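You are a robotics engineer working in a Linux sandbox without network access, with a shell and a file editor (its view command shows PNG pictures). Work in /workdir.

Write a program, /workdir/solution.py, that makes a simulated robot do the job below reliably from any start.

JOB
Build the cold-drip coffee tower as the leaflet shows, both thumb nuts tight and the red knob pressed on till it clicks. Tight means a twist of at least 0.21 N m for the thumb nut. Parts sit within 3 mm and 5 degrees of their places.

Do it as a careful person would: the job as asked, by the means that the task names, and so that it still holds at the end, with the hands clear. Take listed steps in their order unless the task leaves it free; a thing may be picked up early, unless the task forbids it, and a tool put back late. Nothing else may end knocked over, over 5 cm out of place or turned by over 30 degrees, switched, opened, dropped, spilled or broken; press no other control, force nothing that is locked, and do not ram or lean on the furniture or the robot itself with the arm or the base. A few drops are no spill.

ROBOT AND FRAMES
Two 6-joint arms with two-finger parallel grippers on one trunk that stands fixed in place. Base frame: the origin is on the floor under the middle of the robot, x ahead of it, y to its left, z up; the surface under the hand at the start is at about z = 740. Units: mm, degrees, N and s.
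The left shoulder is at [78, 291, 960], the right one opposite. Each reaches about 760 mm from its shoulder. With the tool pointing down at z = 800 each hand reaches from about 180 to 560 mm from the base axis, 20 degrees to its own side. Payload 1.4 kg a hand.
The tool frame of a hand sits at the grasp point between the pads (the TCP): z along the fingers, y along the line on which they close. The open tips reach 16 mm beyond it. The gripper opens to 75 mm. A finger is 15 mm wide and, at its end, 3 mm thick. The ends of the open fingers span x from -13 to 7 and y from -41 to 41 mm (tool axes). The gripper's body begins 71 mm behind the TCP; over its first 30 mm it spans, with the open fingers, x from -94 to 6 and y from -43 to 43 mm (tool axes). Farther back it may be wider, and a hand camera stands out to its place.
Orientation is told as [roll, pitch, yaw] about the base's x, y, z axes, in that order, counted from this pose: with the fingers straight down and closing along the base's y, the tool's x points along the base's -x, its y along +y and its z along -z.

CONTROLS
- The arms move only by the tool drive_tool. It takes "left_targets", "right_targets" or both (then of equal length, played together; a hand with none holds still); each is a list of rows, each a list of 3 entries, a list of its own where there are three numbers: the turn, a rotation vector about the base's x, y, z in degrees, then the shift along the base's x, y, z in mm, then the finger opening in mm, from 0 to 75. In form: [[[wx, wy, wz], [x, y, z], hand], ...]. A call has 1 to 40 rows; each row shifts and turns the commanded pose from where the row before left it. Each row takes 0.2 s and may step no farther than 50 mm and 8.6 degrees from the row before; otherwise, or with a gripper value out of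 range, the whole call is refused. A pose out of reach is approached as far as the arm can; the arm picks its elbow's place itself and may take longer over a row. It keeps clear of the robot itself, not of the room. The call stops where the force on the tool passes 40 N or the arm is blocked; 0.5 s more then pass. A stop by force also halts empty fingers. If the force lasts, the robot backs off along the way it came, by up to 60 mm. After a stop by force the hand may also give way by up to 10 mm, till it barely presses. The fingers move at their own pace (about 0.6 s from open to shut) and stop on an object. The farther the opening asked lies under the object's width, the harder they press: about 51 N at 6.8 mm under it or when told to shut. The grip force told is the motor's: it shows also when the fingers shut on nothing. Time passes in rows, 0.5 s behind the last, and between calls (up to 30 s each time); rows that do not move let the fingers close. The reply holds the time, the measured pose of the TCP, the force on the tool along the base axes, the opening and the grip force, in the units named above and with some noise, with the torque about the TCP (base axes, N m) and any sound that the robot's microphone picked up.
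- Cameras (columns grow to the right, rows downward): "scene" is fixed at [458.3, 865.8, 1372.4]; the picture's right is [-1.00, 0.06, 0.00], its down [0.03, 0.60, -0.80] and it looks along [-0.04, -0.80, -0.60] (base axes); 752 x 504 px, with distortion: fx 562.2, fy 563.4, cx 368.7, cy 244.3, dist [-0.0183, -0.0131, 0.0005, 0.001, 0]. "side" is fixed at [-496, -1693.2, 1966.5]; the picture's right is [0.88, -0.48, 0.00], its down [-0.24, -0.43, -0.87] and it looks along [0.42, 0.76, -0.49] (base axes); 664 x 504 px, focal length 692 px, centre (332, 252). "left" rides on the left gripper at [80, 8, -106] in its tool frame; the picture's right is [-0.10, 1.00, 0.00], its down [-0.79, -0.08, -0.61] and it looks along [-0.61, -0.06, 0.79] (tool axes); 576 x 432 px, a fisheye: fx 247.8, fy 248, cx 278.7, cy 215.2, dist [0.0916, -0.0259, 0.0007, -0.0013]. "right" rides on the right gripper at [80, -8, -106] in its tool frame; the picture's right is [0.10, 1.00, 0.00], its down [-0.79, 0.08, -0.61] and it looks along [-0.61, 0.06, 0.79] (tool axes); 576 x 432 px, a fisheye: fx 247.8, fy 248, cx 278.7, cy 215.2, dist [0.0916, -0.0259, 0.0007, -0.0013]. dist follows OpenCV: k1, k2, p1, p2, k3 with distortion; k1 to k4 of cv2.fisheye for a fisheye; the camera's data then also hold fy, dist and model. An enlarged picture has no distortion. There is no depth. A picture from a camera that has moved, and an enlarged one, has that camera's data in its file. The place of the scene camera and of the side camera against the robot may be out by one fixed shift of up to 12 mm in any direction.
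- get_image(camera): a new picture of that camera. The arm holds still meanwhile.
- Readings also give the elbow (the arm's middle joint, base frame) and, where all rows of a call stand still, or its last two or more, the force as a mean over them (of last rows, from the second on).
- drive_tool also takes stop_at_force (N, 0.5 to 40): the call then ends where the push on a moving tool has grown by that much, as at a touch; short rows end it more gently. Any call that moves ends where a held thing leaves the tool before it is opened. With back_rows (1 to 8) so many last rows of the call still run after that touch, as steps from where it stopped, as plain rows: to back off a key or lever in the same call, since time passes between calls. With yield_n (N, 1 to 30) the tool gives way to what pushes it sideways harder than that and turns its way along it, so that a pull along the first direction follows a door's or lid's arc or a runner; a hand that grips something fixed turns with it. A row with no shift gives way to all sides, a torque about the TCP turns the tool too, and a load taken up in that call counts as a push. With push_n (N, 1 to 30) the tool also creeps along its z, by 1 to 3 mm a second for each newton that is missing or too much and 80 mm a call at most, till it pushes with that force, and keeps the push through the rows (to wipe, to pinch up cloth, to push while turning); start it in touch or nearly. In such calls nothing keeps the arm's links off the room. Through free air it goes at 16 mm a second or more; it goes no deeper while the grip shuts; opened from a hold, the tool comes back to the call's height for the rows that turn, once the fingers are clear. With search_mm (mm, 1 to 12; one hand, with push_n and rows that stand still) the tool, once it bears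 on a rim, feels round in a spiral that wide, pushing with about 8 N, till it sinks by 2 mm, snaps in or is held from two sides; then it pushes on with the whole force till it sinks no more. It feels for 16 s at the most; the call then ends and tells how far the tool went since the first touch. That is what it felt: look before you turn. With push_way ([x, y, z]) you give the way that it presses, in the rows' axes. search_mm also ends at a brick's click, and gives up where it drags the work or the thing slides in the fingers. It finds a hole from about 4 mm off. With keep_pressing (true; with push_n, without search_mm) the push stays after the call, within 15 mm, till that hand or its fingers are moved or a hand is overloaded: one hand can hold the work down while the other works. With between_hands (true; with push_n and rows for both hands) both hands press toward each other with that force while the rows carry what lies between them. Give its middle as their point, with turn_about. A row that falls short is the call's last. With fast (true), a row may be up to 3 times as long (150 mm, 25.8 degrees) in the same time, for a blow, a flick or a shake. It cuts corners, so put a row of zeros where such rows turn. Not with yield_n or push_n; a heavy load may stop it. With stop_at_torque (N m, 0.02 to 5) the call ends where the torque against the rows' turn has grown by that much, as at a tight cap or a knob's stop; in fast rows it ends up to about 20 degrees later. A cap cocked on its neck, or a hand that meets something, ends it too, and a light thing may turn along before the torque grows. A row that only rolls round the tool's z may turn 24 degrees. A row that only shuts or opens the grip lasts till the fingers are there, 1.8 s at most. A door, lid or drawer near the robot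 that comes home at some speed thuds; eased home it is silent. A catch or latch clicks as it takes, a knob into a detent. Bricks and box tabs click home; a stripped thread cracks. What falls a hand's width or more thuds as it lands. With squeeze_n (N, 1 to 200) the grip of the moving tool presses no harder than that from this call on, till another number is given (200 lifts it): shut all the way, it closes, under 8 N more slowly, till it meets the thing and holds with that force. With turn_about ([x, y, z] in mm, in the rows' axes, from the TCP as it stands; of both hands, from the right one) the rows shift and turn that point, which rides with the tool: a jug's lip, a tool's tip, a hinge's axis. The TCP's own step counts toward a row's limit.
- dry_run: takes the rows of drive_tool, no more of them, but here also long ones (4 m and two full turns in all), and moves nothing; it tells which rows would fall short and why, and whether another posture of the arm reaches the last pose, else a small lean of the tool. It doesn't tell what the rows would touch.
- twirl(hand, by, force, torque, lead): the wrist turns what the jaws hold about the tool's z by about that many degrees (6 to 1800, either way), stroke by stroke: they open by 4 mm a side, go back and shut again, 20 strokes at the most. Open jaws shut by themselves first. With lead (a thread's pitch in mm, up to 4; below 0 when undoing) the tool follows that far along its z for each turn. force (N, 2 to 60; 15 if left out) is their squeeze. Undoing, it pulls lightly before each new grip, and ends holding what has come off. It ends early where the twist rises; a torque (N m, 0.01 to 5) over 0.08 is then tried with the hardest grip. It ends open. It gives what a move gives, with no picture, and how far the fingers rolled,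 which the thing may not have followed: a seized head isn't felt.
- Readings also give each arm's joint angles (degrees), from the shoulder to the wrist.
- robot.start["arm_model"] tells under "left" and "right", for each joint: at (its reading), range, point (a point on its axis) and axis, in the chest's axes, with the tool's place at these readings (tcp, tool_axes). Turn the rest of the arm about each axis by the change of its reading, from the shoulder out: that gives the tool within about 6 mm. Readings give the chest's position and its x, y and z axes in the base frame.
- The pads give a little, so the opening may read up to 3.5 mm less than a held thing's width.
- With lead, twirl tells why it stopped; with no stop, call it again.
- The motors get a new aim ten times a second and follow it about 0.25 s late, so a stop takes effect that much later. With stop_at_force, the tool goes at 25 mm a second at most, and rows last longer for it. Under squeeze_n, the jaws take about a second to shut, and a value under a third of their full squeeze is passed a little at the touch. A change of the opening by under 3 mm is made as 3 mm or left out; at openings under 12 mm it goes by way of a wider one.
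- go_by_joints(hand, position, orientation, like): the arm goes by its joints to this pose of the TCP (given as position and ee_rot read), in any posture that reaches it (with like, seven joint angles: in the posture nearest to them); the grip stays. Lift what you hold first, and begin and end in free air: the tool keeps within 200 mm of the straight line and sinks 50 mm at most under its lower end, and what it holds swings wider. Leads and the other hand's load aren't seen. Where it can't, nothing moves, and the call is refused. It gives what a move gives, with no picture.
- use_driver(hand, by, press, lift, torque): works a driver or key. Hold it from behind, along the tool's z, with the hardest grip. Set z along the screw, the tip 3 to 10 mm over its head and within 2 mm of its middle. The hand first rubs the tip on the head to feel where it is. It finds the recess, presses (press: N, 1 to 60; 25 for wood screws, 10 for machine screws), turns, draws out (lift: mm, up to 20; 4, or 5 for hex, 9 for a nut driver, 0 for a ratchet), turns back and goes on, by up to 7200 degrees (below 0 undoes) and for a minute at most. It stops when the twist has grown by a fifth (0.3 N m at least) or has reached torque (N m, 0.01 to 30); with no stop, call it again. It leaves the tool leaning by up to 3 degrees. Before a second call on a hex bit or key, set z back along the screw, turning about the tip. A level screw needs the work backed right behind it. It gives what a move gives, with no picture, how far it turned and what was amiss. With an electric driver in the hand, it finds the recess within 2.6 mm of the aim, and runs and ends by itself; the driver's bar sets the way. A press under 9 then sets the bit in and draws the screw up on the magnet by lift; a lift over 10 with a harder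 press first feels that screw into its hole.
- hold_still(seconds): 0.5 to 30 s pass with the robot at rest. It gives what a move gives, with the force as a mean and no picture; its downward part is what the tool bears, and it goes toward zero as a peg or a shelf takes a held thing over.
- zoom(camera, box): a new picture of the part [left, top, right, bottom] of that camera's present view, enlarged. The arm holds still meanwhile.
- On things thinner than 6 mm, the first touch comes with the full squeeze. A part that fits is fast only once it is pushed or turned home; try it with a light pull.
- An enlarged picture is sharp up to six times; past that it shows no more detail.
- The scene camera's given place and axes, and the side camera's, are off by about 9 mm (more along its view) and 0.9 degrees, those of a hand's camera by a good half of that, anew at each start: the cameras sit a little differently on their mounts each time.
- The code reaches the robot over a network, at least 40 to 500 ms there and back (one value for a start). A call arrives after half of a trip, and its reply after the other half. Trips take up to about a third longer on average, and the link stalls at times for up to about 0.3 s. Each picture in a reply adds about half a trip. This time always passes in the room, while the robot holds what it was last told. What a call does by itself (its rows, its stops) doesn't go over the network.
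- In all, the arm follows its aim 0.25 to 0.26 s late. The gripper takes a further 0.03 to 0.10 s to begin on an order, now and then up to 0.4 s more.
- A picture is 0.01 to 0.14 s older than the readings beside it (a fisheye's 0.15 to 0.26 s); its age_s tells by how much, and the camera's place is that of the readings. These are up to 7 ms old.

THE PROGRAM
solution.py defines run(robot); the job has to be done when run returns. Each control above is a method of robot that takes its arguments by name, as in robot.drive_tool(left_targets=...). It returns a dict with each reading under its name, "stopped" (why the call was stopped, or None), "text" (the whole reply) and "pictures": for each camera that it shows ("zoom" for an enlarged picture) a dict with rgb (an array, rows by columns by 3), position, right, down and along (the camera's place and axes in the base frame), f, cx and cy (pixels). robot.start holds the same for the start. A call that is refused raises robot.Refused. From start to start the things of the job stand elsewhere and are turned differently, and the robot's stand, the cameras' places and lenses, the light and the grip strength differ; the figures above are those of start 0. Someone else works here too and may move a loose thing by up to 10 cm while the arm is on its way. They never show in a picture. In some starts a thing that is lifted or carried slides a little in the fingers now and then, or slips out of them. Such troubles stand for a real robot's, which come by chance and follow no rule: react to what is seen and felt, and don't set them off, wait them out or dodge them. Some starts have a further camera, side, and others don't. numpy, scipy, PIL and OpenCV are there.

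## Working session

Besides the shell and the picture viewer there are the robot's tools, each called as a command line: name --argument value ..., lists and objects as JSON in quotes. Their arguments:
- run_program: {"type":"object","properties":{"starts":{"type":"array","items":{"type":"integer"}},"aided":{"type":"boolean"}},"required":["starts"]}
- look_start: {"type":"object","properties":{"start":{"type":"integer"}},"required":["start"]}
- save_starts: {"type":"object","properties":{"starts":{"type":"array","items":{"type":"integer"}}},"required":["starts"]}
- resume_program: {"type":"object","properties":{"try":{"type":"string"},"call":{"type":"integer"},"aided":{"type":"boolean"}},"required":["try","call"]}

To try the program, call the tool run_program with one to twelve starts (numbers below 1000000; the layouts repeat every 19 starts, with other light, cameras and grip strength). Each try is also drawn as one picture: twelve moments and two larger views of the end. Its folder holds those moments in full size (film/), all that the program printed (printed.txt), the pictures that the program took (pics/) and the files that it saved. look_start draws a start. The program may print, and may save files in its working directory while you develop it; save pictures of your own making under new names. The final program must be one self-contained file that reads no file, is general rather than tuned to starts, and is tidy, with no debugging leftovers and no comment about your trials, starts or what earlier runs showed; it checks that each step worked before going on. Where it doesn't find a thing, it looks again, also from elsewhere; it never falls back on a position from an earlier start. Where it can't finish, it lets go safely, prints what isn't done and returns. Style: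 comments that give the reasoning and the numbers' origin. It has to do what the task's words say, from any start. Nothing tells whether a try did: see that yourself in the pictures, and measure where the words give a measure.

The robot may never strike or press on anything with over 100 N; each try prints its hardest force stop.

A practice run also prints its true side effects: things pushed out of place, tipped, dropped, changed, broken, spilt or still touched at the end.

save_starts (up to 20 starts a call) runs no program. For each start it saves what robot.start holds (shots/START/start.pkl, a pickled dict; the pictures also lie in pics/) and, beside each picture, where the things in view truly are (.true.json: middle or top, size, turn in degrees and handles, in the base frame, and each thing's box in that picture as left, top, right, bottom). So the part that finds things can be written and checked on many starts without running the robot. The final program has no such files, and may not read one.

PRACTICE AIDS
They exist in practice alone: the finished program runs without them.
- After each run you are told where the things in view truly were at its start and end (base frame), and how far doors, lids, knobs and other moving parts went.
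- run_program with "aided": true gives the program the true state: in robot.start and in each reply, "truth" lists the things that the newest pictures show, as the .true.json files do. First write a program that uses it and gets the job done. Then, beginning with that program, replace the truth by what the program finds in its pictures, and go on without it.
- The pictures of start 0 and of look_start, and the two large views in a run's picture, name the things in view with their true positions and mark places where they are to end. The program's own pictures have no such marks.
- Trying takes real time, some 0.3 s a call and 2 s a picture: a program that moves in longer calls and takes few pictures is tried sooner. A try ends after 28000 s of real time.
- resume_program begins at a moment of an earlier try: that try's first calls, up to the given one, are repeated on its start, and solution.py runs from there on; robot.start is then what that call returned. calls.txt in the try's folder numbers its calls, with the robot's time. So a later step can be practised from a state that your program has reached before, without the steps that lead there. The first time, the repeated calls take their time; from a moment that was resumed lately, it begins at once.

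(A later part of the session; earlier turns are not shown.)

```bash
cd /workdir; ls dev/src; wc -l dev/src/*; cat dev/src/80_tower.py
```

```text
00_head.py
10_geometry.py
20_shapes.py
30_chain.py
40_vision.py
45_search.py
50_arm.py
60_room.py
65_survey.py
70_plan.py
72_looking.py
75_hands.py
80_tower.py
    19 dev/src/00_head.py
   186 dev/src/10_geometry.py
   183 dev/src/20_shapes.py
   191 dev/src/30_chain.py
   174 dev/src/40_vision.py
   164 dev/src/45_search.py
   163 dev/src/50_arm.py
   280 dev/src/60_room.py
   165 dev/src/65_survey.py
   286 dev/src/70_plan.py
   201 dev/src/72_looking.py
   250 dev/src/75_hands.py
   484 dev/src/80_tower.py
  2746 total
# ---------------------------------------------------------------------------
# Putting parts on the tower. The fits leave half a millimetre and the chamfers
# catch one more, so each entry is steered by both hands' cameras.
# ---------------------------------------------------------------------------

def measure_tower(cell, view, but=None):
    """Fit the tower as one piece. A poor fit may be the camera's fault, or the tower may have been shoved."""
    if view is None:
        return False
    base = cell.bodies["base"]
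    parts = [body for body in cell.tower() if body.kind not in ("base", "mesh") and body is not but]
    shifts = ((base, 0), (view.camera.parent, 4), (base, 4), (base, 15))
    return cell.remeasure(view, base, [functools.partial(who.doubt, mm, mm / 2) for who, mm in shifts], 0.5, parts)


class Fitting:
    """The held part on its way down through its gates."""

    DRIVEN = False      # whether the part needs more than its weight to go home
    ENTERED = 4         # mm under a gate at which the part is surely in; a rod's tip tapers over 3

    def __init__(self, arm, heading):
        self.arm, self.cell, self.body, self.heading = arm, arm.cell, arm.held, heading
        self.step, self.base = STEPS[self.body.name], arm.cell.bodies["base"]
        self.support = self.cell.bodies[self.step.gates[0][0]]
        self.waiting = self.tool(self.step.gates[0][1] + 20)

    def withdraw(self):
        """Lift the hand straight up, to where it waited over the first gate."""
        arm = self.arm
        arm.trust()
        arm.go(raised(arm.pose(), max(self.waiting[2, 3] - arm.pose()[2, 3], 0)), step=10, stop_at_force=GUARD)

    def axis(self, height):
        """The point, at this height over the table, on the axis of what the part is to go on or in."""
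        foot = STEPS[self.support.name].foot if self.support is not self.base else 0
        return carry(self.support.pose(), (self.step.x, 0, height - foot))

    def place(self, height):
        """The part's pose with its foot at this height on the axis."""
        return pose(self.axis(height), self.base.pose()[:3, :3])

    def tool(self, height):
        return self.arm.placing(self.place(height), self.heading)

    def foot(self):
        return self.body.pose()[:3, 3]

    def height(self):
        return (self.foot() - self.axis(0))[2]

    def frame(self, gate, wide=True):
        """Points round the gate and the part over it. A wide frame takes in both rods, as one alone is ambiguous."""
        radius, top = max(self.body.shape.radius + 8, 35), min(self.body.shape.height + 10, 70)
        rods = carry(self.base.pose(), rectangle(-ROD - 10, ROD + 10, -5, 5, min(gate, ROD_TOP) - 25))
        return np.vstack([ring(radius, z) + self.axis(gate) for z in (-25, 5, top)] + [rods] * wide)

    def inspect(self, gate, doubt=0.7):
        """Measure the part against the tower with both cameras."""
        self.base.doubt(0.6, 0.4)
        seen = False
        for arm in (self.cell.other(self.arm), self.arm):
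            view = self.cell.closeup(arm, np.vstack([self.frame(gate, arm is not self.arm), self.body.bounds(5)]))
            if measure_tower(self.cell, view):
                if self.support is not self.base:
                    self.cell.measure(view, self.support, most=4)
                seen |= measure_held(view, self.body, 0 if seen else doubt)
        log('inspect', self.foot() - self.axis(gate), 'lean', round(lean_of(self.body.pose()), 1), 'yaw', wrapped(yaw_of(self.body.pose()) - yaw_of(self.base.pose()), 180).round(1))
        if not seen:
            raise Trouble(f"the {self.body.kind} is not as it should be in the fingers")

    def centre(self, target):
        """Bring the foot to this point. Each small move ends a little off by chance, so it may take a few."""
        for _ in range(5):
            miss = target - self.foot()
            if np.linalg.norm(miss * (1, 1, 0.3)) < 0.5:
                return
            self.arm.nudge(miss * 0.8, self.foot())
            log('centre', self.foot() - target)

    def square(self, gate):
        """Bring the part upright just over the gate, as the cameras see it. A degree moves a shelf's holes by 1 mm."""
        limit = 0.5 if self.body.shape.slab else 1.3
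        for count in range(3):
            distance, angle = gap(self.arm.pose(), self.tool(gate + 4))
            if distance < 4 and angle < limit + 0.3 * count:
                break
            self.arm.settle(self.tool(gate + 4), within=min(limit, 1), tries=2)
            self.inspect(gate)

    def enter(self, gate):
        """Take the foot through a gate. A part that lands on the rim is lifted again, never forced.

        The fits may err the same way each time, so further tries spiral outward, to 1.5 mm.
        """
        enough = min(self.ENTERED, max(2.2, gate - self.step.foot - 2))
        for count in range(10):
            aside = rot((0, 0, 137 * count)) @ (0.5 * np.sqrt(count), 0, 0)
            self.square(gate)
            self.centre(self.axis(gate + 2) + aside)
            self.arm.nudge(self.axis(gate - enough - 3.5) + aside - self.foot(), self.foot(), stop_at_force=GUARD)
            log('down', self.foot() - self.axis(gate), self.arm.force)
            self.inspect(gate)
            depth = gate - self.height()
            if depth > enough and np.linalg.norm(self.foot() - self.axis(gate - depth)) < 4:
                return
            self.arm.nudge((0, 0, enough + 7), self.foot())
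            self.inspect(gate)
        raise Trouble(f"the {self.body.kind} does not go in")

    def lower(self, height):
        """Go on down what guides the part, to this height.

        It has to be upright before it gets deep, or it jams. A jam bends the soft wrist and tips the tower
        well before the force shows it. So the hand goes down in stages, and back again if it lags in one.
        """
        arm = self.arm
        for _ in range(3):
            arm.trust()
            levels = np.linspace(self.height(), height, int(abs(self.height() - height) / 5) + 2)[1:]
            path = [arm.chain.tool(arm.solve(self.tool(level))) for level in levels]
            path[:1] = between(arm.aim, path[0], 5, 1.5)
            for first in range(0, len(path), 3):
                start = arm.aim
                stopped = self.cell.drive({arm: path[first:first + 3]}, stop_at_force=GUARD)["stopped"]
                log('lowering', self.foot() - self.axis(0), (arm.read - arm.aim)[:3, 3], arm.force)
                if (stopped or (arm.read - arm.aim)[2, 3] > 7) and self.height() > height + 2.5:
                    self.cell.drive({arm: between(arm.aim, start, 5, 6)})
                    raise Trouble(f"the {self.body.kind} sticks on its way down")
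            if self.height() < height + 2.5:
                return

    def busy(self):
        """Poses that the working hand will pass through."""
        return [self.tool(height) for height in np.linspace(self.step.foot, self.step.gates[0][1] + 40, 4)]

    def post(self, gate, busy):
        """Send the other hand to watch the gate, or else out of the way."""
        other = self.cell.other(self.arm)
        if not watch(other, self.frame(gate, False), busy, self.arm.camera.pose()[:3, 3]):
            log('no observer')
            park(other)

    def pass_gates(self):
        for count, (name, gate) in enumerate(self.step.gates):
            if count:
                self.lower(gate + 6)
            self.support = self.cell.bodies[name]
            self.post(gate, self.busy())
            self.inspect(gate, 2 if count else 4)
            if not count and self.has_slid():
                raise Trouble(f"the {self.body.kind} has slid in the fingers")
            self.enter(gate)

    def has_slid(self):
        """Whether the hand is too far off its planned pose to be sure of its room. Round the valve rod there is plenty."""
        distance, angle = gap(self.tool(0), self.arm.grip.tool(self.place(0), self.heading))
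        return self.body.kind != "valve" and (distance > 6 or angle > 8)

    def seat(self):
        """Lower the part till it rests."""
        self.lower(self.step.foot + 2)
        for _ in range(3):
            reply = self.arm.nudge((0, 0, self.step.foot - 2 - self.height()), self.foot(), stop_at_force=6)
            log('seated', self.foot() - self.axis(self.step.foot), reply[self.arm.side + '_contact_force'])
            if self.height() < self.step.foot + 0.7:
                break

    def rest(self):
        """The part's place on its support."""
        return inverse(self.support.pose()) @ pose(self.axis(self.step.foot), self.support.pose()[:3, :3])

    def let_go(self):
        rise = max(self.step.gates[0][1] + 12 - self.step.foot, lift_of(self.body, self.arm.grip))
        self.base.doubt(0.5, 0.3)
        release(self.arm, self.support, self.rest(), np.full(6, 0.3), rise)

    def find(self):
        """Measure the loose part at its place with an open mind, if need be from a second side.

        It counts as lost if it is not about there.
        """
        cell, body, other, eye = self.cell, self.body, self.cell.other(self.arm), None
        self.base.doubt(0.6, 0.4)
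        for _ in range(2):
            body.put(self.support, self.rest(), [1.5, 1.5, 3, 3, 3, 1])
            watch(other, body.bounds(5), [self.arm.pose()], eye)
            seen, eye = False, other.camera.pose()[:3, 3]
            for arm in (other, self.arm):
                view = cell.closeup(arm, np.vstack([self.frame(self.step.foot, arm is other), body.bounds(5)]))
                seen |= measure_tower(cell, view, but=body) and cell.measure(view, body, least=0.5) > 0
            log('check', seen, twist_between(self.rest(), body.relative()), np.sqrt(np.diag(cell.belief.cov)[body.slot]))
            if seen and self.height() > self.step.foot - 3:     # a lower fit has taken the support for the part
                return True
        body.lose()
        return False

    def in_place(self):
        """The task's 3 mm and 5 degrees. What it sits in centres the part, so only height and lean can be wrong."""
        return self.height() < self.step.foot + 3 and lean_of(self.body.pose()) < 5

    def regrip(self):
        """Take hold of the part again where it sits on the tower."""
        arm, body = self.arm, self.body
        T, lift = arm.grip.tool(self.place(self.height()), self.heading), lift_of(body, arm.grip)
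        arm.jaws(gaping(arm.grip))
        arm.trust()
        arm.go(raised(T, lift), step=10, stop_at_force=GUARD)
        grasp(arm, body, arm.grip, inverse(body.pose()) @ T, (0, 0, -lift))

    def complete(self):
        """Finish the step, with the part held over its first gate or already on the tower."""
        if self.arm.held:
            self.pass_gates()
        elif self.DRIVEN or not self.in_place():
            self.regrip()
        if self.arm.held:
            self.seat()
            self.let_go()
            if not (self.find() and self.in_place()):
                raise Trouble(f"the {self.body.kind} does not sit in its place")
        # A seated part has less play than its measurement has error, and that error would bias all later fits.
        self.body.put(self.support, self.rest(), [0.4, 0.4, 0.3, 0.4, 0.4, 0.4])


class Screwing(Fitting):
    """A thumb nut. The strokes are the program's own, as only it knows where the tool's axis truly is."""

    DRIVEN = True
    ENTERED = 2.5
    LEAD = 1.25 / 360   # mm per degree of the M8 thread
    START = 219.5       # the nut drops to this height before its thread takes
    FREE = 1950         # degrees that it surely turns freely, of the 2150 from there to the shelf
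    TIGHT = 0.26        # N m; the task's 0.21 and 0.05 for the error of the readings. From 0.3 on the tower may spin.

    def __init__(self, arm, heading):
        super().__init__(arm, heading)
        room = Room(arm, [self.body], alone=True)

        def possible(heading):
            T = self.hand(heading, self.START)
            return arm.leeway(arm.solve(T)) > 1.2 and abs(arm.solve(T)[5]) < 110 and room.clearance(T, 38) > 2

        # A stroke runs clockwise seen from above, over 150 degrees at the most.
        first = last = heading
        for _ in range(30):
            first += 5 * (first - last < 150 and possible(first + 5))
            last -= 5 * (first - last < 150 and possible(last - 5))
        self.first, self.span = first, max(first - last, 30)
        self.turned, self.drag, self.twists = 0, [0.03], [0, 0]
        log('stroke', first, last)

    def hand(self, heading, height):
        return self.arm.grip.tool(pose(self.axis(height)), heading)

    def sweep(self, start, end, press=0.0, rest=3):
        """Turn the hand about the rod between two points of the stroke. Returns whether nothing stopped it."""
        arm, turns = self.arm, np.linspace(start, end, int(abs(end - start) / 7.5) + 2)
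        path = [arm.chain.tool(arm.solve(self.hand(self.first - turn, self.height() - press))) for turn in turns]
        reply = self.cell.drive({arm: between(arm.aim, path[0], 5, 6) + path[1:]}, rest)
        log('sweep', start, end, arm.force, arm.twist, arm.width)
        return not reply["stopped"]

    def go_back(self, end, turned):
        """Open at this point of the stroke, having turned so far; return to its beginning and measure the nut."""
        arm, cell = self.arm, self.cell
        height = max(min(self.height(), self.START) - turned * self.LEAD, self.step.foot)
        self.turned += turned
        arm.held = None
        arm.jaws(38)
        self.body.put(self.base, pose((self.step.x, 0, height)), [0.2, 0.2, 0.5, 0.3, 0.3, 0.1])
        arm.trust()
        self.sweep(end, 0)
        self.base.doubt(0.6, 0.4)
        for each in (cell.other(arm), arm):
            view = cell.closeup(each, self.frame(ROD_TOP, each is not arm))
            if measure_tower(cell, view):
                cell.measure(view, self.body, least=0.5)
        log('nut at', self.body.relative()[:3, 3], self.turned, yaw_of(self.base.pose()))
        arm.settle(self.hand(self.first, self.height()), tries=2)

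    def tight(self):
        """One reading of the twist scatters by 0.03 N m, so the two highest count."""
        return np.mean(sorted(self.twists)[-2:]) >= self.TIGHT

    def stroke(self, squeeze, step, patience):
        """Grip and turn by steps, till the twist has been up for so many of them. Returns whether it was."""
        arm, end, twists = self.arm, 0, [0]
        arm.jaws(0, squeeze_n=squeeze)
        if not arm.holds():
            arm.jaws(38)
            self.body.lose()
            raise Trouble("the nut is not on its rod")
        # A twist that falls again means that the pads slip or the tower spins.
        while end < self.span and sum(twist > 0.1 for twist in twists) < patience and twists[-1] > max(twists) - 0.1:
            # For a second after a turn, the wrist's own friction still shows in the twist.
            last, end = end, min(end + step, self.span)
            if not self.sweep(last, end, *((2.5, 8) if squeeze == HARDEST else (1, 3))):
                break
            twists.append(arm.twist - np.median(self.drag))
            if twists[-1] < 0.1:
                self.drag.append(arm.twist)
            elif squeeze == HARDEST:
                self.twists.append(twists[-1])
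                if self.tight():
                    break
        self.go_back(end, end)
        return max(twists) > 0.1

    def seat(self):
        """Run the nut down and tighten it. On the shelf, its twist grows by 0.017 N m per degree."""
        self.arm.nudge((0, 0, min(self.START - 1 - self.height(), 0)), self.foot(), stop_at_force=6)
        self.post(ROD_TOP, [self.hand(self.first - turn, self.START) for turn in np.linspace(0, self.span, 6)])
        self.go_back(self.first - self.heading, 0)
        while self.turned < 1.6 * self.FREE:
            # Pads that slip on a seated nut soon walk off it, so the steps are short where it may be home.
            near = self.turned + self.span > self.FREE or self.height() - self.span * self.LEAD < self.step.foot + 1
            if self.stroke(SQUEEZE, 20 if near else self.span, 1) and near:
                break
        for _ in range(5):
            self.stroke(HARDEST, 4, 6)
            log('twist', np.round(sorted(self.twists)[-3:], 2), self.body.relative()[2, 3])
            if self.tight():
                return
        raise Trouble("the nut does not come tight")

    def let_go(self):
        self.arm.trust()
        self.arm.go(raised(self.arm.pose(), 30), step=10, rest=0)


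class Pressing(Fitting):
    """The knob. It slides onto the valve rod freely but for the last 2 mm."""

    DRIVEN = True
    MOST = 33   # N; push fits need 30 at the most, and a call stops at 40

    def seat(self):
        arm, cell = self.arm, self.cell
        self.lower(self.step.foot + 3)
        eased, since = raised(arm.aim, -2.5), len(cell.sounds)

        def clicked():
            return any(word in sound for sound in cell.sounds[since:] for word in ("snap", "click"))

        for _ in range(30):
            if clicked() or arm.force[2] > self.MOST:
                break
            # The soft arm turns part of a push aside, which could tip the tower, so it gives way to that.
            stopped = arm.nudge((*np.clip(0.4 * arm.force[:2], -1.5, 1.5), -2), self.foot(), rest=3)["stopped"]
            log('press', arm.force, self.height())
            if stopped:
                eased = arm.aim
                break
        cell.drive({arm: between(arm.aim, eased, 5, 6)})
        if not clicked():
            raise Trouble("the knob does not click")


def way_onto(cell, name):
    """A step's place on the tower, and how high over it the part has to come in."""
    step = STEPS[name]
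    return cell.bodies["base"].pose() @ pose((step.x, 0, step.foot)), step.gates[0][1] + 12 - step.foot


def mount_plan(cell, name):
    """The plan for this step, or None; and a function that plans it from any other start.

    Of two equal parts, the one that is easier to take gets the step's name.
    """
    (goal, rise), options = way_onto(cell, name), []
    for body in cell.things():
        if body.kind == cell.bodies[name].kind and body not in cell.tower():
            planner = Planner(cell, body)
            plan = planner.best(body.pose(), goal, rise)
            options.append((plan.score if plan else -gap(body.pose(), goal)[0], plan, planner))
    _, plan, planner = max(options, key=lambda option: option[0])
    cell.rename(planner.body, name)
    return plan, lambda start: planner.best(start, goal, rise)


def fetch(cell, name):
    """Get the step's part into a hand that can take it to its place. Returns that arm and its heading there."""
    for arm in cell.arms:
        if arm.held:
            heading = stance(Room(arm, [arm.held], alone=True), arm.grip, *way_onto(cell, name), arm.grip.width + 6)[1]
            if heading is None:
                raise Trouble(f"the {arm.side} arm cannot take the {arm.held.kind} to its place")
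            return arm, heading
    for _ in range(4):
        plan, finish = mount_plan(cell, name)
        if plan:
            log('plan', name, round(plan.score, 1), plan.arm.side, plan[2:])
            take(plan.arm, cell.bodies[name], plan.grip, plan.take)
            return plan.arm, plan.give
        if not relocate(cell, cell.bodies[name], finish=finish):
            make_room(cell, cell.bodies[name])
    raise Trouble(f"no arm can take the {cell.bodies[name].kind} to its place")


def mount(cell, name):
    """Put a part in its place. One that slips over the tower may well drop onto its place all the same."""
    arm, heading = fetch(cell, name)
    fitting = {"nut": Screwing, "knob": Pressing}.get(arm.held.kind, Fitting)(arm, heading)
    bring(arm, fitting.waiting, *fitting.busy())
    for tries_left in (2, 1, 0):
        try:
            return fitting.complete()
        except Trouble as trouble:
            log('TROUBLE fitting', trouble)
            fitting.withdraw()
            if not tries_left or (arm.held and fitting.has_slid()) or (fitting.body.lost and not fitting.find()):
                raise


# ---------------------------------------------------------------------------
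# The job
# ---------------------------------------------------------------------------

def free_hands(cell):
    """Stand any held part on the table, the right way up. The valve rod cannot stand, so it stays in the hand."""
    for arm in cell.arms:
        if arm.held and arm.grip not in usual_grips(arm.held):
            hand_over(arm)
    for arm in cell.arms:
        if arm.held and arm.held.kind != "valve":
            put_aside(arm)


def tidy(cell, name):
    """Before a step: find what is lost, right what has fallen, and have the bare base at its site."""
    free_hands(cell)
    for body in cell.bodies.values():
        if body.lost:
            seek(cell, body)
        for _ in range(4):
            if body.fallen() and (body.kind != "valve" or name == "valve"):
                pick_up(cell, body)
                free_hands(cell)
    if len(cell.tower()) == 1 and not at_site(cell):
        move_base(cell)


def carry_out(cell, name):
    """Do one step. After a mishap, sort things out and begin it again, unless the same one keeps coming back."""
    mishaps = []
    while True:
        checkpoint(cell, name)  # dev
        try:
            tidy(cell, name)
            return mount(cell, name)
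        except Trouble as trouble:
            log('TROUBLE', name, trouble)
            mishaps.append(str(trouble))
            if mishaps.count(str(trouble)) == 4 or len(mishaps) == 12 or cell.bodies[name] in cell.tower():
                raise


def clear_away(arm):
    """Take the hand out of the way. A part that it still holds is put aside, or at least lowered till it touches."""
    with contextlib.suppress(Trouble):
        if arm.held:
            put_aside(arm)
    with contextlib.suppress(Trouble):
        if arm.held:
            drop = arm.held.middle()[2] - TABLE
            arm.trust()
            arm.go(raised(arm.pose(), -drop), step=5, stop_at_force=6)
            release(arm, None, arm.held.pose(), ON_TABLE, drop)
        park(arm)


def run(robot):
    cell, steps = Cell(robot), list(STEPS)
    try:
        survey(cell)
        while steps:
            carry_out(cell, steps[0])
            log('DONE', steps[0])
            steps.pop(0)
    except Trouble as trouble:
        print(f"Stopped: {trouble}. Not done: {', '.join(steps)}.")
    for arm in cell.arms:
        clear_away(arm)
```

```bash
cd /workdir; cat dev/src/50_arm.py dev/src/75_hands.py
```

```text
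# ---------------------------------------------------------------------------
# The arms
# ---------------------------------------------------------------------------

class Arm:
    """One arm. Its methods take and give true poses; only read and aim are as the motors tell.

    The true joint angles differ from the read ones by an offset, a part that grows with
    the angle (sag), and play that changes as the joint moves; and the arm's foot sits
    shifted and leaning. The belief holds all four.
    """

    MIDDLE = np.array([0, 10, 100, 40, 0, 0])               # angles of a usual working posture
    SAG = np.array([0, 0.25, 0, -0.25, -0.4, 0])            # degrees per radian that gravity adds, as measured
    PLAY = np.array([0.15, 0.15, 0.15, 0.3, 0.3, 0.3])      # what the other errors leave unexplained

    def __init__(self, cell, side):
        start, belief = cell.robot.start, cell.belief
        self.cell, self.side, self.sign = cell, side, 1 if side == "left" else -1
        self.chain = Chain(start["arm_model"][side], start["chest position"])
        self.offset, self.sag = belief.add([0.8, 1, 0.8, 2.5, 2.5, 3.5]), belief.add([0.25] * 6)
        self.play, self.mount = belief.add(self.PLAY), belief.add([9, 4, 2.5, 0.4, 1.2])
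        self.angles = self.chain.angles(self.chain.start)[0]
        self.note(start)
        self.aim, self.opening, self.held, self.grip = self.read, OPEN, None, None
        self.camera = Camera(self, start["pictures"][side])
        self.fingers = Frame(belief)
        self.fingers.put(self, np.eye(4), [0.1, 0.1, 0.1, 0.05, 0.05, 0.05])

    def note(self, reply):
        roll, pitch, yaw = reply[self.side + "_ee_rot"]
        R = rot((0, 0, yaw)) @ rot((0, pitch, 0)) @ rot((roll, 0, 0)) @ DOWN
        self.note_pose(pose(reply[self.side + "_position"], R))
        self.width, self.twist = reply[self.side + "_grip_width"], reply[self.side + "_torque"][2]
        self.force = np.array(reply.get(self.side + "_mean force", reply[self.side + "_contact_force"]))

    def note_pose(self, read):
        angles = self.chain.angles(read)[0]
        self.cell.belief.fade(self.play, np.exp(-np.abs(angles - self.angles) / 15), self.PLAY)
        self.read, self.angles = read, angles

    def error(self, angles, mean):
        return mean[self.offset] + mean[self.play] + (self.SAG + mean[self.sag]) * np.radians(angles - self.MIDDLE)

    def footing(self, mean):
        """Where the mount's errors carry the arm as a whole."""
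        return nudged(pose(self.chain.foot), np.r_[mean[self.mount], 0]) @ pose(-self.chain.foot)

    def tool(self, angles, mean=None):
        mean = self.cell.belief.mean if mean is None else mean
        return self.footing(mean) @ self.chain.tool(angles + self.error(angles, mean))

    def pose(self, mean=None):
        return self.tool(self.angles, mean)

    def slots(self):
        return np.r_[self.offset, self.sag, self.play, self.mount]

    def doubt(self, shift, turn):
        """The tool may be off by more than its play explains: the shift by the arm, the turn by the wrist."""
        self.cell.belief.loosen(self.play, np.repeat([shift / 8, turn / 2], 3))

    def holds(self):
        """Whether the jaws stand at the width of the gripped part; the pads give by up to 3.5 mm."""
        return -5 < self.width - self.grip.width < 2.5

    def placing(self, place, heading):
        """The tool pose, at this heading, that holds the held part upright at the place. A slab takes its turn too."""
        hand = inverse(self.held.relative())
        turn = heading - np.degrees(np.arctan2(-hand[0, 1], hand[1, 1]))
        if self.held.shape.slab:
            turn += wrapped(yaw_of(place) - turn, 180)
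        return pose(place[:3, 3], rot((0, 0, turn))) @ hand

    def solve(self, T):
        """The angles, as they would be read, that bring the tool truly to T."""
        mean = self.cell.belief.mean
        true = self.chain.angles(inverse(self.footing(mean)) @ T)[0]
        return true - self.error(true - self.error(true, mean), mean)

    def leeway(self, angles):
        """Degrees to the nearest joint limit. Under 15 degrees of bend the elbow counts as stretched."""
        return min((angles - self.chain.low).min(), (self.chain.high - angles).min(), angles[2] - 15)

    def rows(self, path):
        """Rows that take the aim through these read poses."""
        rows = []
        for T in path:
            turn, shift = rotvec(T[:3, :3] @ self.aim[:3, :3].T), T[:3, 3] - self.aim[:3, 3]
            rows.append([turn.tolist(), shift.tolist(), float(self.opening)])
            self.aim = T
        return rows

    def line(self, T, step=25):
        """Read poses on the straight way from the aim to the true pose T."""
        return between(self.aim, self.chain.tool(self.solve(T)), step, 6)

    def go(self, T, step=25, rest=2, **options):
        return self.cell.drive({self: self.line(T, step)}, rest, **options)

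    def trust(self):
        """Count further moves from where the tool is, which takes out the soft joints' droop."""
        self.aim = self.read

    def settle(self, T, within=1.5, tries=3):
        """Bring the tool to T in free air. Friction leaves each try about a millimetre off."""
        for _ in range(tries):
            distance, angle = gap(self.pose(), T)
            if distance < within and angle < within:
                return
            self.trust()
            self.go(T)

    def aside(self, shift, point):
        """The aim that shifts a point, given in tool axes, by the first three joints alone.

        The wrist sticks over its first 0.6 degrees, which would spoil a small move by 2 mm.
        """
        angles, steps = self.chain.angles(self.aim)[0], np.eye(6)[:3]
        slopes = [carry(self.chain.tool(angles + step), point) - carry(self.aim, point) for step in 0.01 * steps]
        return self.chain.tool(angles + 0.01 * np.linalg.solve(np.transpose(slopes), shift) @ steps)

    def nudge(self, shift, point=None, **options):
        """Shift the TCP, or another point that rides with the tool, by a few millimetres."""
        point = np.zeros(3) if point is None else carry(inverse(self.pose()), point)
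        return self.cell.drive({self: between(self.aim, self.aside(shift, point), 3, 6)}, **options)

    def wriggle(self, shift, point, sway, turn):
        """Make a nudge slowly, while the point sways by so many mm and the tool turns to and fro about it.

        The three swings have different periods, so that they meet in ever new ways, and all end together.
        """
        point, up, path = carry(inverse(self.pose()), point), self.pose()[2, :3], []
        for row in range(1, 37):
            x, y, yaw = np.sin(2 * np.pi * row / np.array([9, 12, 6])) * (sway, sway, turn)
            T = self.aside(np.sqrt(row / 36) * shift + (x, y, 0), point)
            path.append(T @ pose(point, rot(yaw * up)) @ pose(-point))
        return self.cell.drive({self: path})

    def jaws(self, opening, **options):
        self.opening = opening
        return self.cell.drive({self: [self.aim]}, 2, **options)

    def vantage(self, target, heading, dip, distance):
        """The tool pose from which the hand's camera looks at the target along this heading and dip.

        The sight line runs 18 degrees off the tool's z, clear of the fingertips at 33.
        """
        R = attitude(heading, 72 - dip)
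        eye = target - distance * rot((0, 0, heading)) @ rot((0, dip, 0))[:, 0]
        return pose(eye - R @ self.camera.relative()[:3, 3], R)

    def bearing(self, point):
        """The heading along which the arm reaches straight out to the point."""
        return np.degrees(np.arctan2(*(point[:2] - self.chain.foot[:2])[::-1]))

    def balls(self, T=None, opening=None):
        """Hand and links as the other arm has to avoid them, with a margin for both arms' errors."""
        T = self.pose() if T is None else T
        hand = hand_balls(self.opening if opening is None else opening)
        return np.vstack([carry_balls(T, hand), self.chain.balls(self.chain.angles(T)[0])]) + (0, 0, 0, 12)


# ---------------------------------------------------------------------------
# Taking and setting down
# ---------------------------------------------------------------------------

SQUEEZE = 40    # N; ample for parts of 100 g at most
HARDEST = 200   # lifts the limit on the squeeze
GUARD = 14      # N; a careful move ends at this push, which is just over the joints' friction


def grasp(arm, body, grip, hold, way):
    """Close in on a part and grip it. hold is the tool's pose in the part's axes, and way leads there from the hand."""
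    def off(distance):
        return shifted(body.pose() @ hold, -distance * unit(way))

    def give_up(reason):
        arm.jaws(gaping(grip))
        arm.trust()
        arm.go(start)
        if not isinstance(body.parent, Arm):
            body.lose()
        raise Trouble(reason)

    start, planned = arm.pose(), body.pose()
    arm.jaws(gaping(grip))
    if not confirm(arm, body):
        give_up(f"the {body.kind} is not where it was")
    if gap(planned, body.pose())[0] > 20:
        raise Trouble(f"the {body.kind} has been moved")
    arm.settle(off(np.linalg.norm(way)), within=3)
    arm.trust()
    if arm.go(off(8), stop_at_force=GUARD)["stopped"] or not confirm(arm, body, 1):
        give_up(f"the fingers did not get round the {body.kind}")
    arm.settle(off(8))
    for _ in range(3):
        miss = off(0)[:3, 3] - arm.pose()[:3, 3]
        log('take miss', miss)
        if np.linalg.norm(miss) < 1.2:
            break
        arm.nudge(miss)
    slip = twist_between(arm.pose(), off(0))
    arm.grip = grip
    arm.jaws(0, squeeze_n=SQUEEZE)
    log('closed', arm.width, slip)
    if not arm.holds():
        give_up(f"the fingers did not close well on the {body.kind}")
    # The jaws centre the part and square it, so only the error in the plane of the pads remains.
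    arm.held = body
    body.put(arm, nudged(np.eye(4), slip * (1, 0, 1, 0, 1, 0)) @ inverse(hold), [0.25, 0.25, 0.25, 0.4, 0.4, 0.4])
    body.doubt_grip(1, 1.5)


def take(arm, body, grip, heading):
    """Grip a part from above and lift it clear."""
    T, lift = grip.tool(body.footing(), heading), lift_of(body, grip)
    hold = inverse(body.pose()) @ T
    bring(arm, grip.lifted(T, lift), T)
    grasp(arm, body, grip, hold, (T - grip.lifted(T, lift))[:3, 3])
    arm.trust()
    arm.go(grip.lifted(arm.pose(), lift), step=10)


def check_grip(arm):
    """Measure how the carried part now lies in the fingers."""
    if not measure_held(arm.cell.closeup(arm, arm.held.bounds(15)), arm.held, 3):
        raise Trouble(f"the {arm.held.kind} is not as it should be in the fingers")


def release(arm, parent, rest, sigma, rise):
    """Open by a little, leave the part at this rest, and lift the hand off the way it came down."""
    body, arm.held = arm.held, None
    arm.jaws(min(OPEN, arm.grip.width + (4 if body.kind == "carafe" else 7)))      # the rods leave little room
    body.put(parent, rest, sigma)
    arm.trust()
    arm.go(arm.grip.lifted(arm.pose(), rise), step=10, rest=0)


def set_down(arm, goal, heading):
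    """Stand the held part on the table."""
    body, lift = arm.held, lift_of(arm.held, arm.grip)

    def over(height):
        return arm.grip.lifted(arm.placing(goal, heading), height)

    bring(arm, over(lift), over(0))
    measure_held(arm.cell.closeup(arm, body.bounds(15)), body, 3)
    arm.settle(over(lift), within=3)
    arm.trust()
    if not arm.go(over(8), step=12, stop_at_force=GUARD)["stopped"]:
        arm.settle(over(8))
        arm.nudge((0, 0, -11), stop_at_force=6)
    log('set down at', body.pose()[:3, 3], lean_of(body.pose()))
    T = body.pose()
    release(arm, None, upright(*T[:2, 3], yaw_of(T)), ON_TABLE * 2, lift)
    if not confirm(arm, body):
        body.lose()
        raise Trouble(f"the {body.kind} does not stand where it was put")


def put_aside(arm):
    """Stand the held part on a free spot, where it can be gripped afresh."""
    body, grip = arm.held, arm.grip
    room = Room(arm, [body], alone=True)
    for goal in free_spots(arm.cell, body, (420, arm.sign * 120), ()):
        heading = stance(room, grip, goal, lift_of(body, grip), gaping(grip))[1]
        if heading is not None:
            return set_down(arm, goal, heading)
    raise Trouble(f"there is no room to put the {body.kind} down")


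def hand_over(giver):
    """Pass the held part to the other hand, which takes it by a usual grip."""
    cell, body, taker = giver.cell, giver.held, giver.cell.other(giver)
    T, grip, hold = meeting(giver)
    log('meeting', T[:3, 3], giver.solve(T), grip, taker.solve(T @ body.relative() @ hold))
    bring(giver, T)
    check_grip(giver)
    taker.jaws(gaping(grip))
    taking = body.pose() @ hold
    if not any(cell.travel(taker, taking @ pose((0, 0, -STANDOFF)), margin) for margin in (18, 8)):
        raise Trouble(f"the {taker.side} arm finds no way")
    grasp(taker, body, grip, hold, STANDOFF * taking[:3, 2])
    giver.held = None
    giver.jaws(min(OPEN, giver.grip.width + 8))
    giver.trust()
    giver.go(giver.pose() @ pose((0, 0, -STANDOFF)), step=8)
    check_grip(taker)


def pick_up(cell, body):
    """Take a fallen part as it lies, so that the other hand can then take it the right way up."""
    options, footing = [], body.footing()
    for arm, grip in itertools.product(cell.arms, fallen_grips(body)):
        room = Room(arm, [body], alone=True)
        for heading in grip.headings(footing):
            score, _ = stance(room, grip, footing, lift_of(body, grip), gaping(grip), [heading])
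            options += [(score, arm, grip, heading)] * bool(np.isfinite(score))
    for _, arm, grip, heading in sorted(options, key=lambda option: -option[0]):
        if second_holds(grip, inverse(grip.tool(footing, heading)) @ body.pose(), body):
            log('pick up', body.name, arm.side, grip, heading)
            return take(arm, body, grip, heading)
    make_room(cell, body)


def relocate(cell, body, avoid=(), finish=None):
    """Move a part to a free spot. Returns False if there is no way to."""
    plan, goal = fetch_plan(Planner(cell, body), avoid, finish)
    if plan is None:
        return False
    log('relocate', body.name, body.pose()[:2, 3], goal[:2, 3], yaw_of(goal), plan.score, plan.arm.side, plan[2:])
    take(plan.arm, body, plan.grip, plan.take)
    set_down(plan.arm, goal, plan.give)
    return True


def make_room(cell, body):
    """For a part that no hand can get at: move a loose one from beside it, the nearest that can be moved."""
    points = body.balls()[:, :2]
    loose = [other for other in cell.things() if other.name in STEPS and other.kind != "valve"
             and other is not body and other not in cell.tower() and not other.fallen()]
    gaps = {other: other.distance(points).min() for other in loose}
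    if not any(relocate(cell, other) for other in sorted(loose, key=gaps.get) if gaps[other] < 70):
        raise Trouble(f"the {body.kind} is out of reach")


# ---------------------------------------------------------------------------
# Bringing the base to its site
# ---------------------------------------------------------------------------

def at_site(cell):
    T = cell.bodies["base"].pose()
    return (np.abs(T[:2, 3] - cell.site[:2, 3]) < 12).all() and abs(wrapped(yaw_of(T) - yaw_of(cell.site), 180)) < 6


def skim(cell, holds):
    """Carry the gripped base along these tool poses, 6 mm over the top so that it cannot fall, and stand it down.

    Its weight bends the soft wrists, which would swing the slab by up to 30 mm. So the aims lead
    by what the readings show to be missing, till the top takes the weight again.
    """
    ways, leads = {}, {arm: 0 for arm in cell.arms}
    for arm, poses in holds.items():
        arm.trust()
        offset = arm.angles - arm.solve(poses[0])       # how the grip differs from the plan; it fades on the way
        ways[arm] = np.array([arm.solve(raised(T, 6)) for T in poses]) + np.linspace(offset, 0, len(poses))
    for _ in range(4):
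        cell.drive({arm: between(arm.aim, arm.chain.tool(way[0] + leads[arm]), 5, 3) for arm, way in ways.items()})
        leads = {arm: leads[arm] + way[0] - arm.angles for arm, way in ways.items()}
        log('lead', [(twist_between(arm.chain.tool(way[0]), arm.read), arm.force) for arm, way in ways.items()])
    cell.drive({arm: [arm.chain.tool(angles + leads[arm]) for angles in way] for arm, way in ways.items()})
    log('carried', leads.values(), [twist_between(arm.chain.tool(way[-1]), arm.read) for arm, way in ways.items()])
    cell.drive({arm: arm.line(poses[-1], 3) for arm, poses in holds.items()})
    log('stood', [twist_between(poses[-1], arm.pose()) for arm, poses in holds.items()])


def move_base(cell):
    """Clear the base's way, take it by both rods and carry it to its site."""
    base = cell.bodies["base"]
    while (found := base_way(cell))[1]:
        way, parts = found
        if not any(relocate(cell, body, way) for body in sorted(parts, key=lambda body: -body.shape.height)):
            make_room(cell, parts[0])
    holds = rod_holds(cell, found[0])
    if holds is None:
        raise Trouble("the base is out of reach")

    def both(poses, **options):
        for arm in cell.arms:
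            arm.trust()
        return cell.drive({arm: [arm.chain.tool(arm.solve(T)) for T in poses(arm)] for arm in cell.arms}, **options)

    def behind(T):
        """30 mm back from the rod, level."""
        return shifted(T, -30 * unit(T[:3, 2] * (1, 1, 0)))

    def confirm_base(doubt):
        if not any([confirm(arm, base, doubt) for arm in cell.arms]):
            base.lose()
            raise Trouble("the base is not where it was")

    planned = base.pose()
    for arm in cell.arms:
        arm.opening = 34
        bring(arm, behind(holds[arm][0]))
    confirm_base(3)
    if gap(planned, base.pose())[0] > 15:
        raise Trouble("the base has been moved")
    change = base.pose() @ inverse(planned)
    for _ in range(2):
        both(lambda arm: between(arm.pose(), change @ holds[arm][0], 10, 6))
    for arm in cell.arms:
        cell.measure(cell.closeup(arm, carry(arm.pose(), ring(40, 0))), base)
    change = base.pose() @ inverse(planned)
    for arm in cell.arms:
        arm.settle(change @ holds[arm][0])
        arm.opening = 0
    cell.drive({arm: [arm.aim] for arm in cell.arms}, rest=6, squeeze_n=20)
    log('rods', [arm.width for arm in cell.arms])
    if all(3 < arm.width < 11 for arm in cell.arms):
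        skim(cell, holds)
        rods = [carry(arm.pose(), PADS)[:2] for arm in cell.arms]
        x, y = rods[0] - rods[1]
        log('moved', rods, [arm.width for arm in cell.arms])
        base.put(None, upright(*np.mean(rods, axis=0), np.degrees(np.arctan2(y, x))), ON_TABLE * (4, 4, 1, 1, 1, 3))
    for arm in cell.arms:
        arm.opening = 34
    cell.drive({arm: [arm.aim] for arm in cell.arms})
    both(lambda arm: between(arm.pose(), behind(arm.pose()), 10, 6))
    confirm_base(1)
    if not at_site(cell):
        raise Trouble("the base is not at its site")
```

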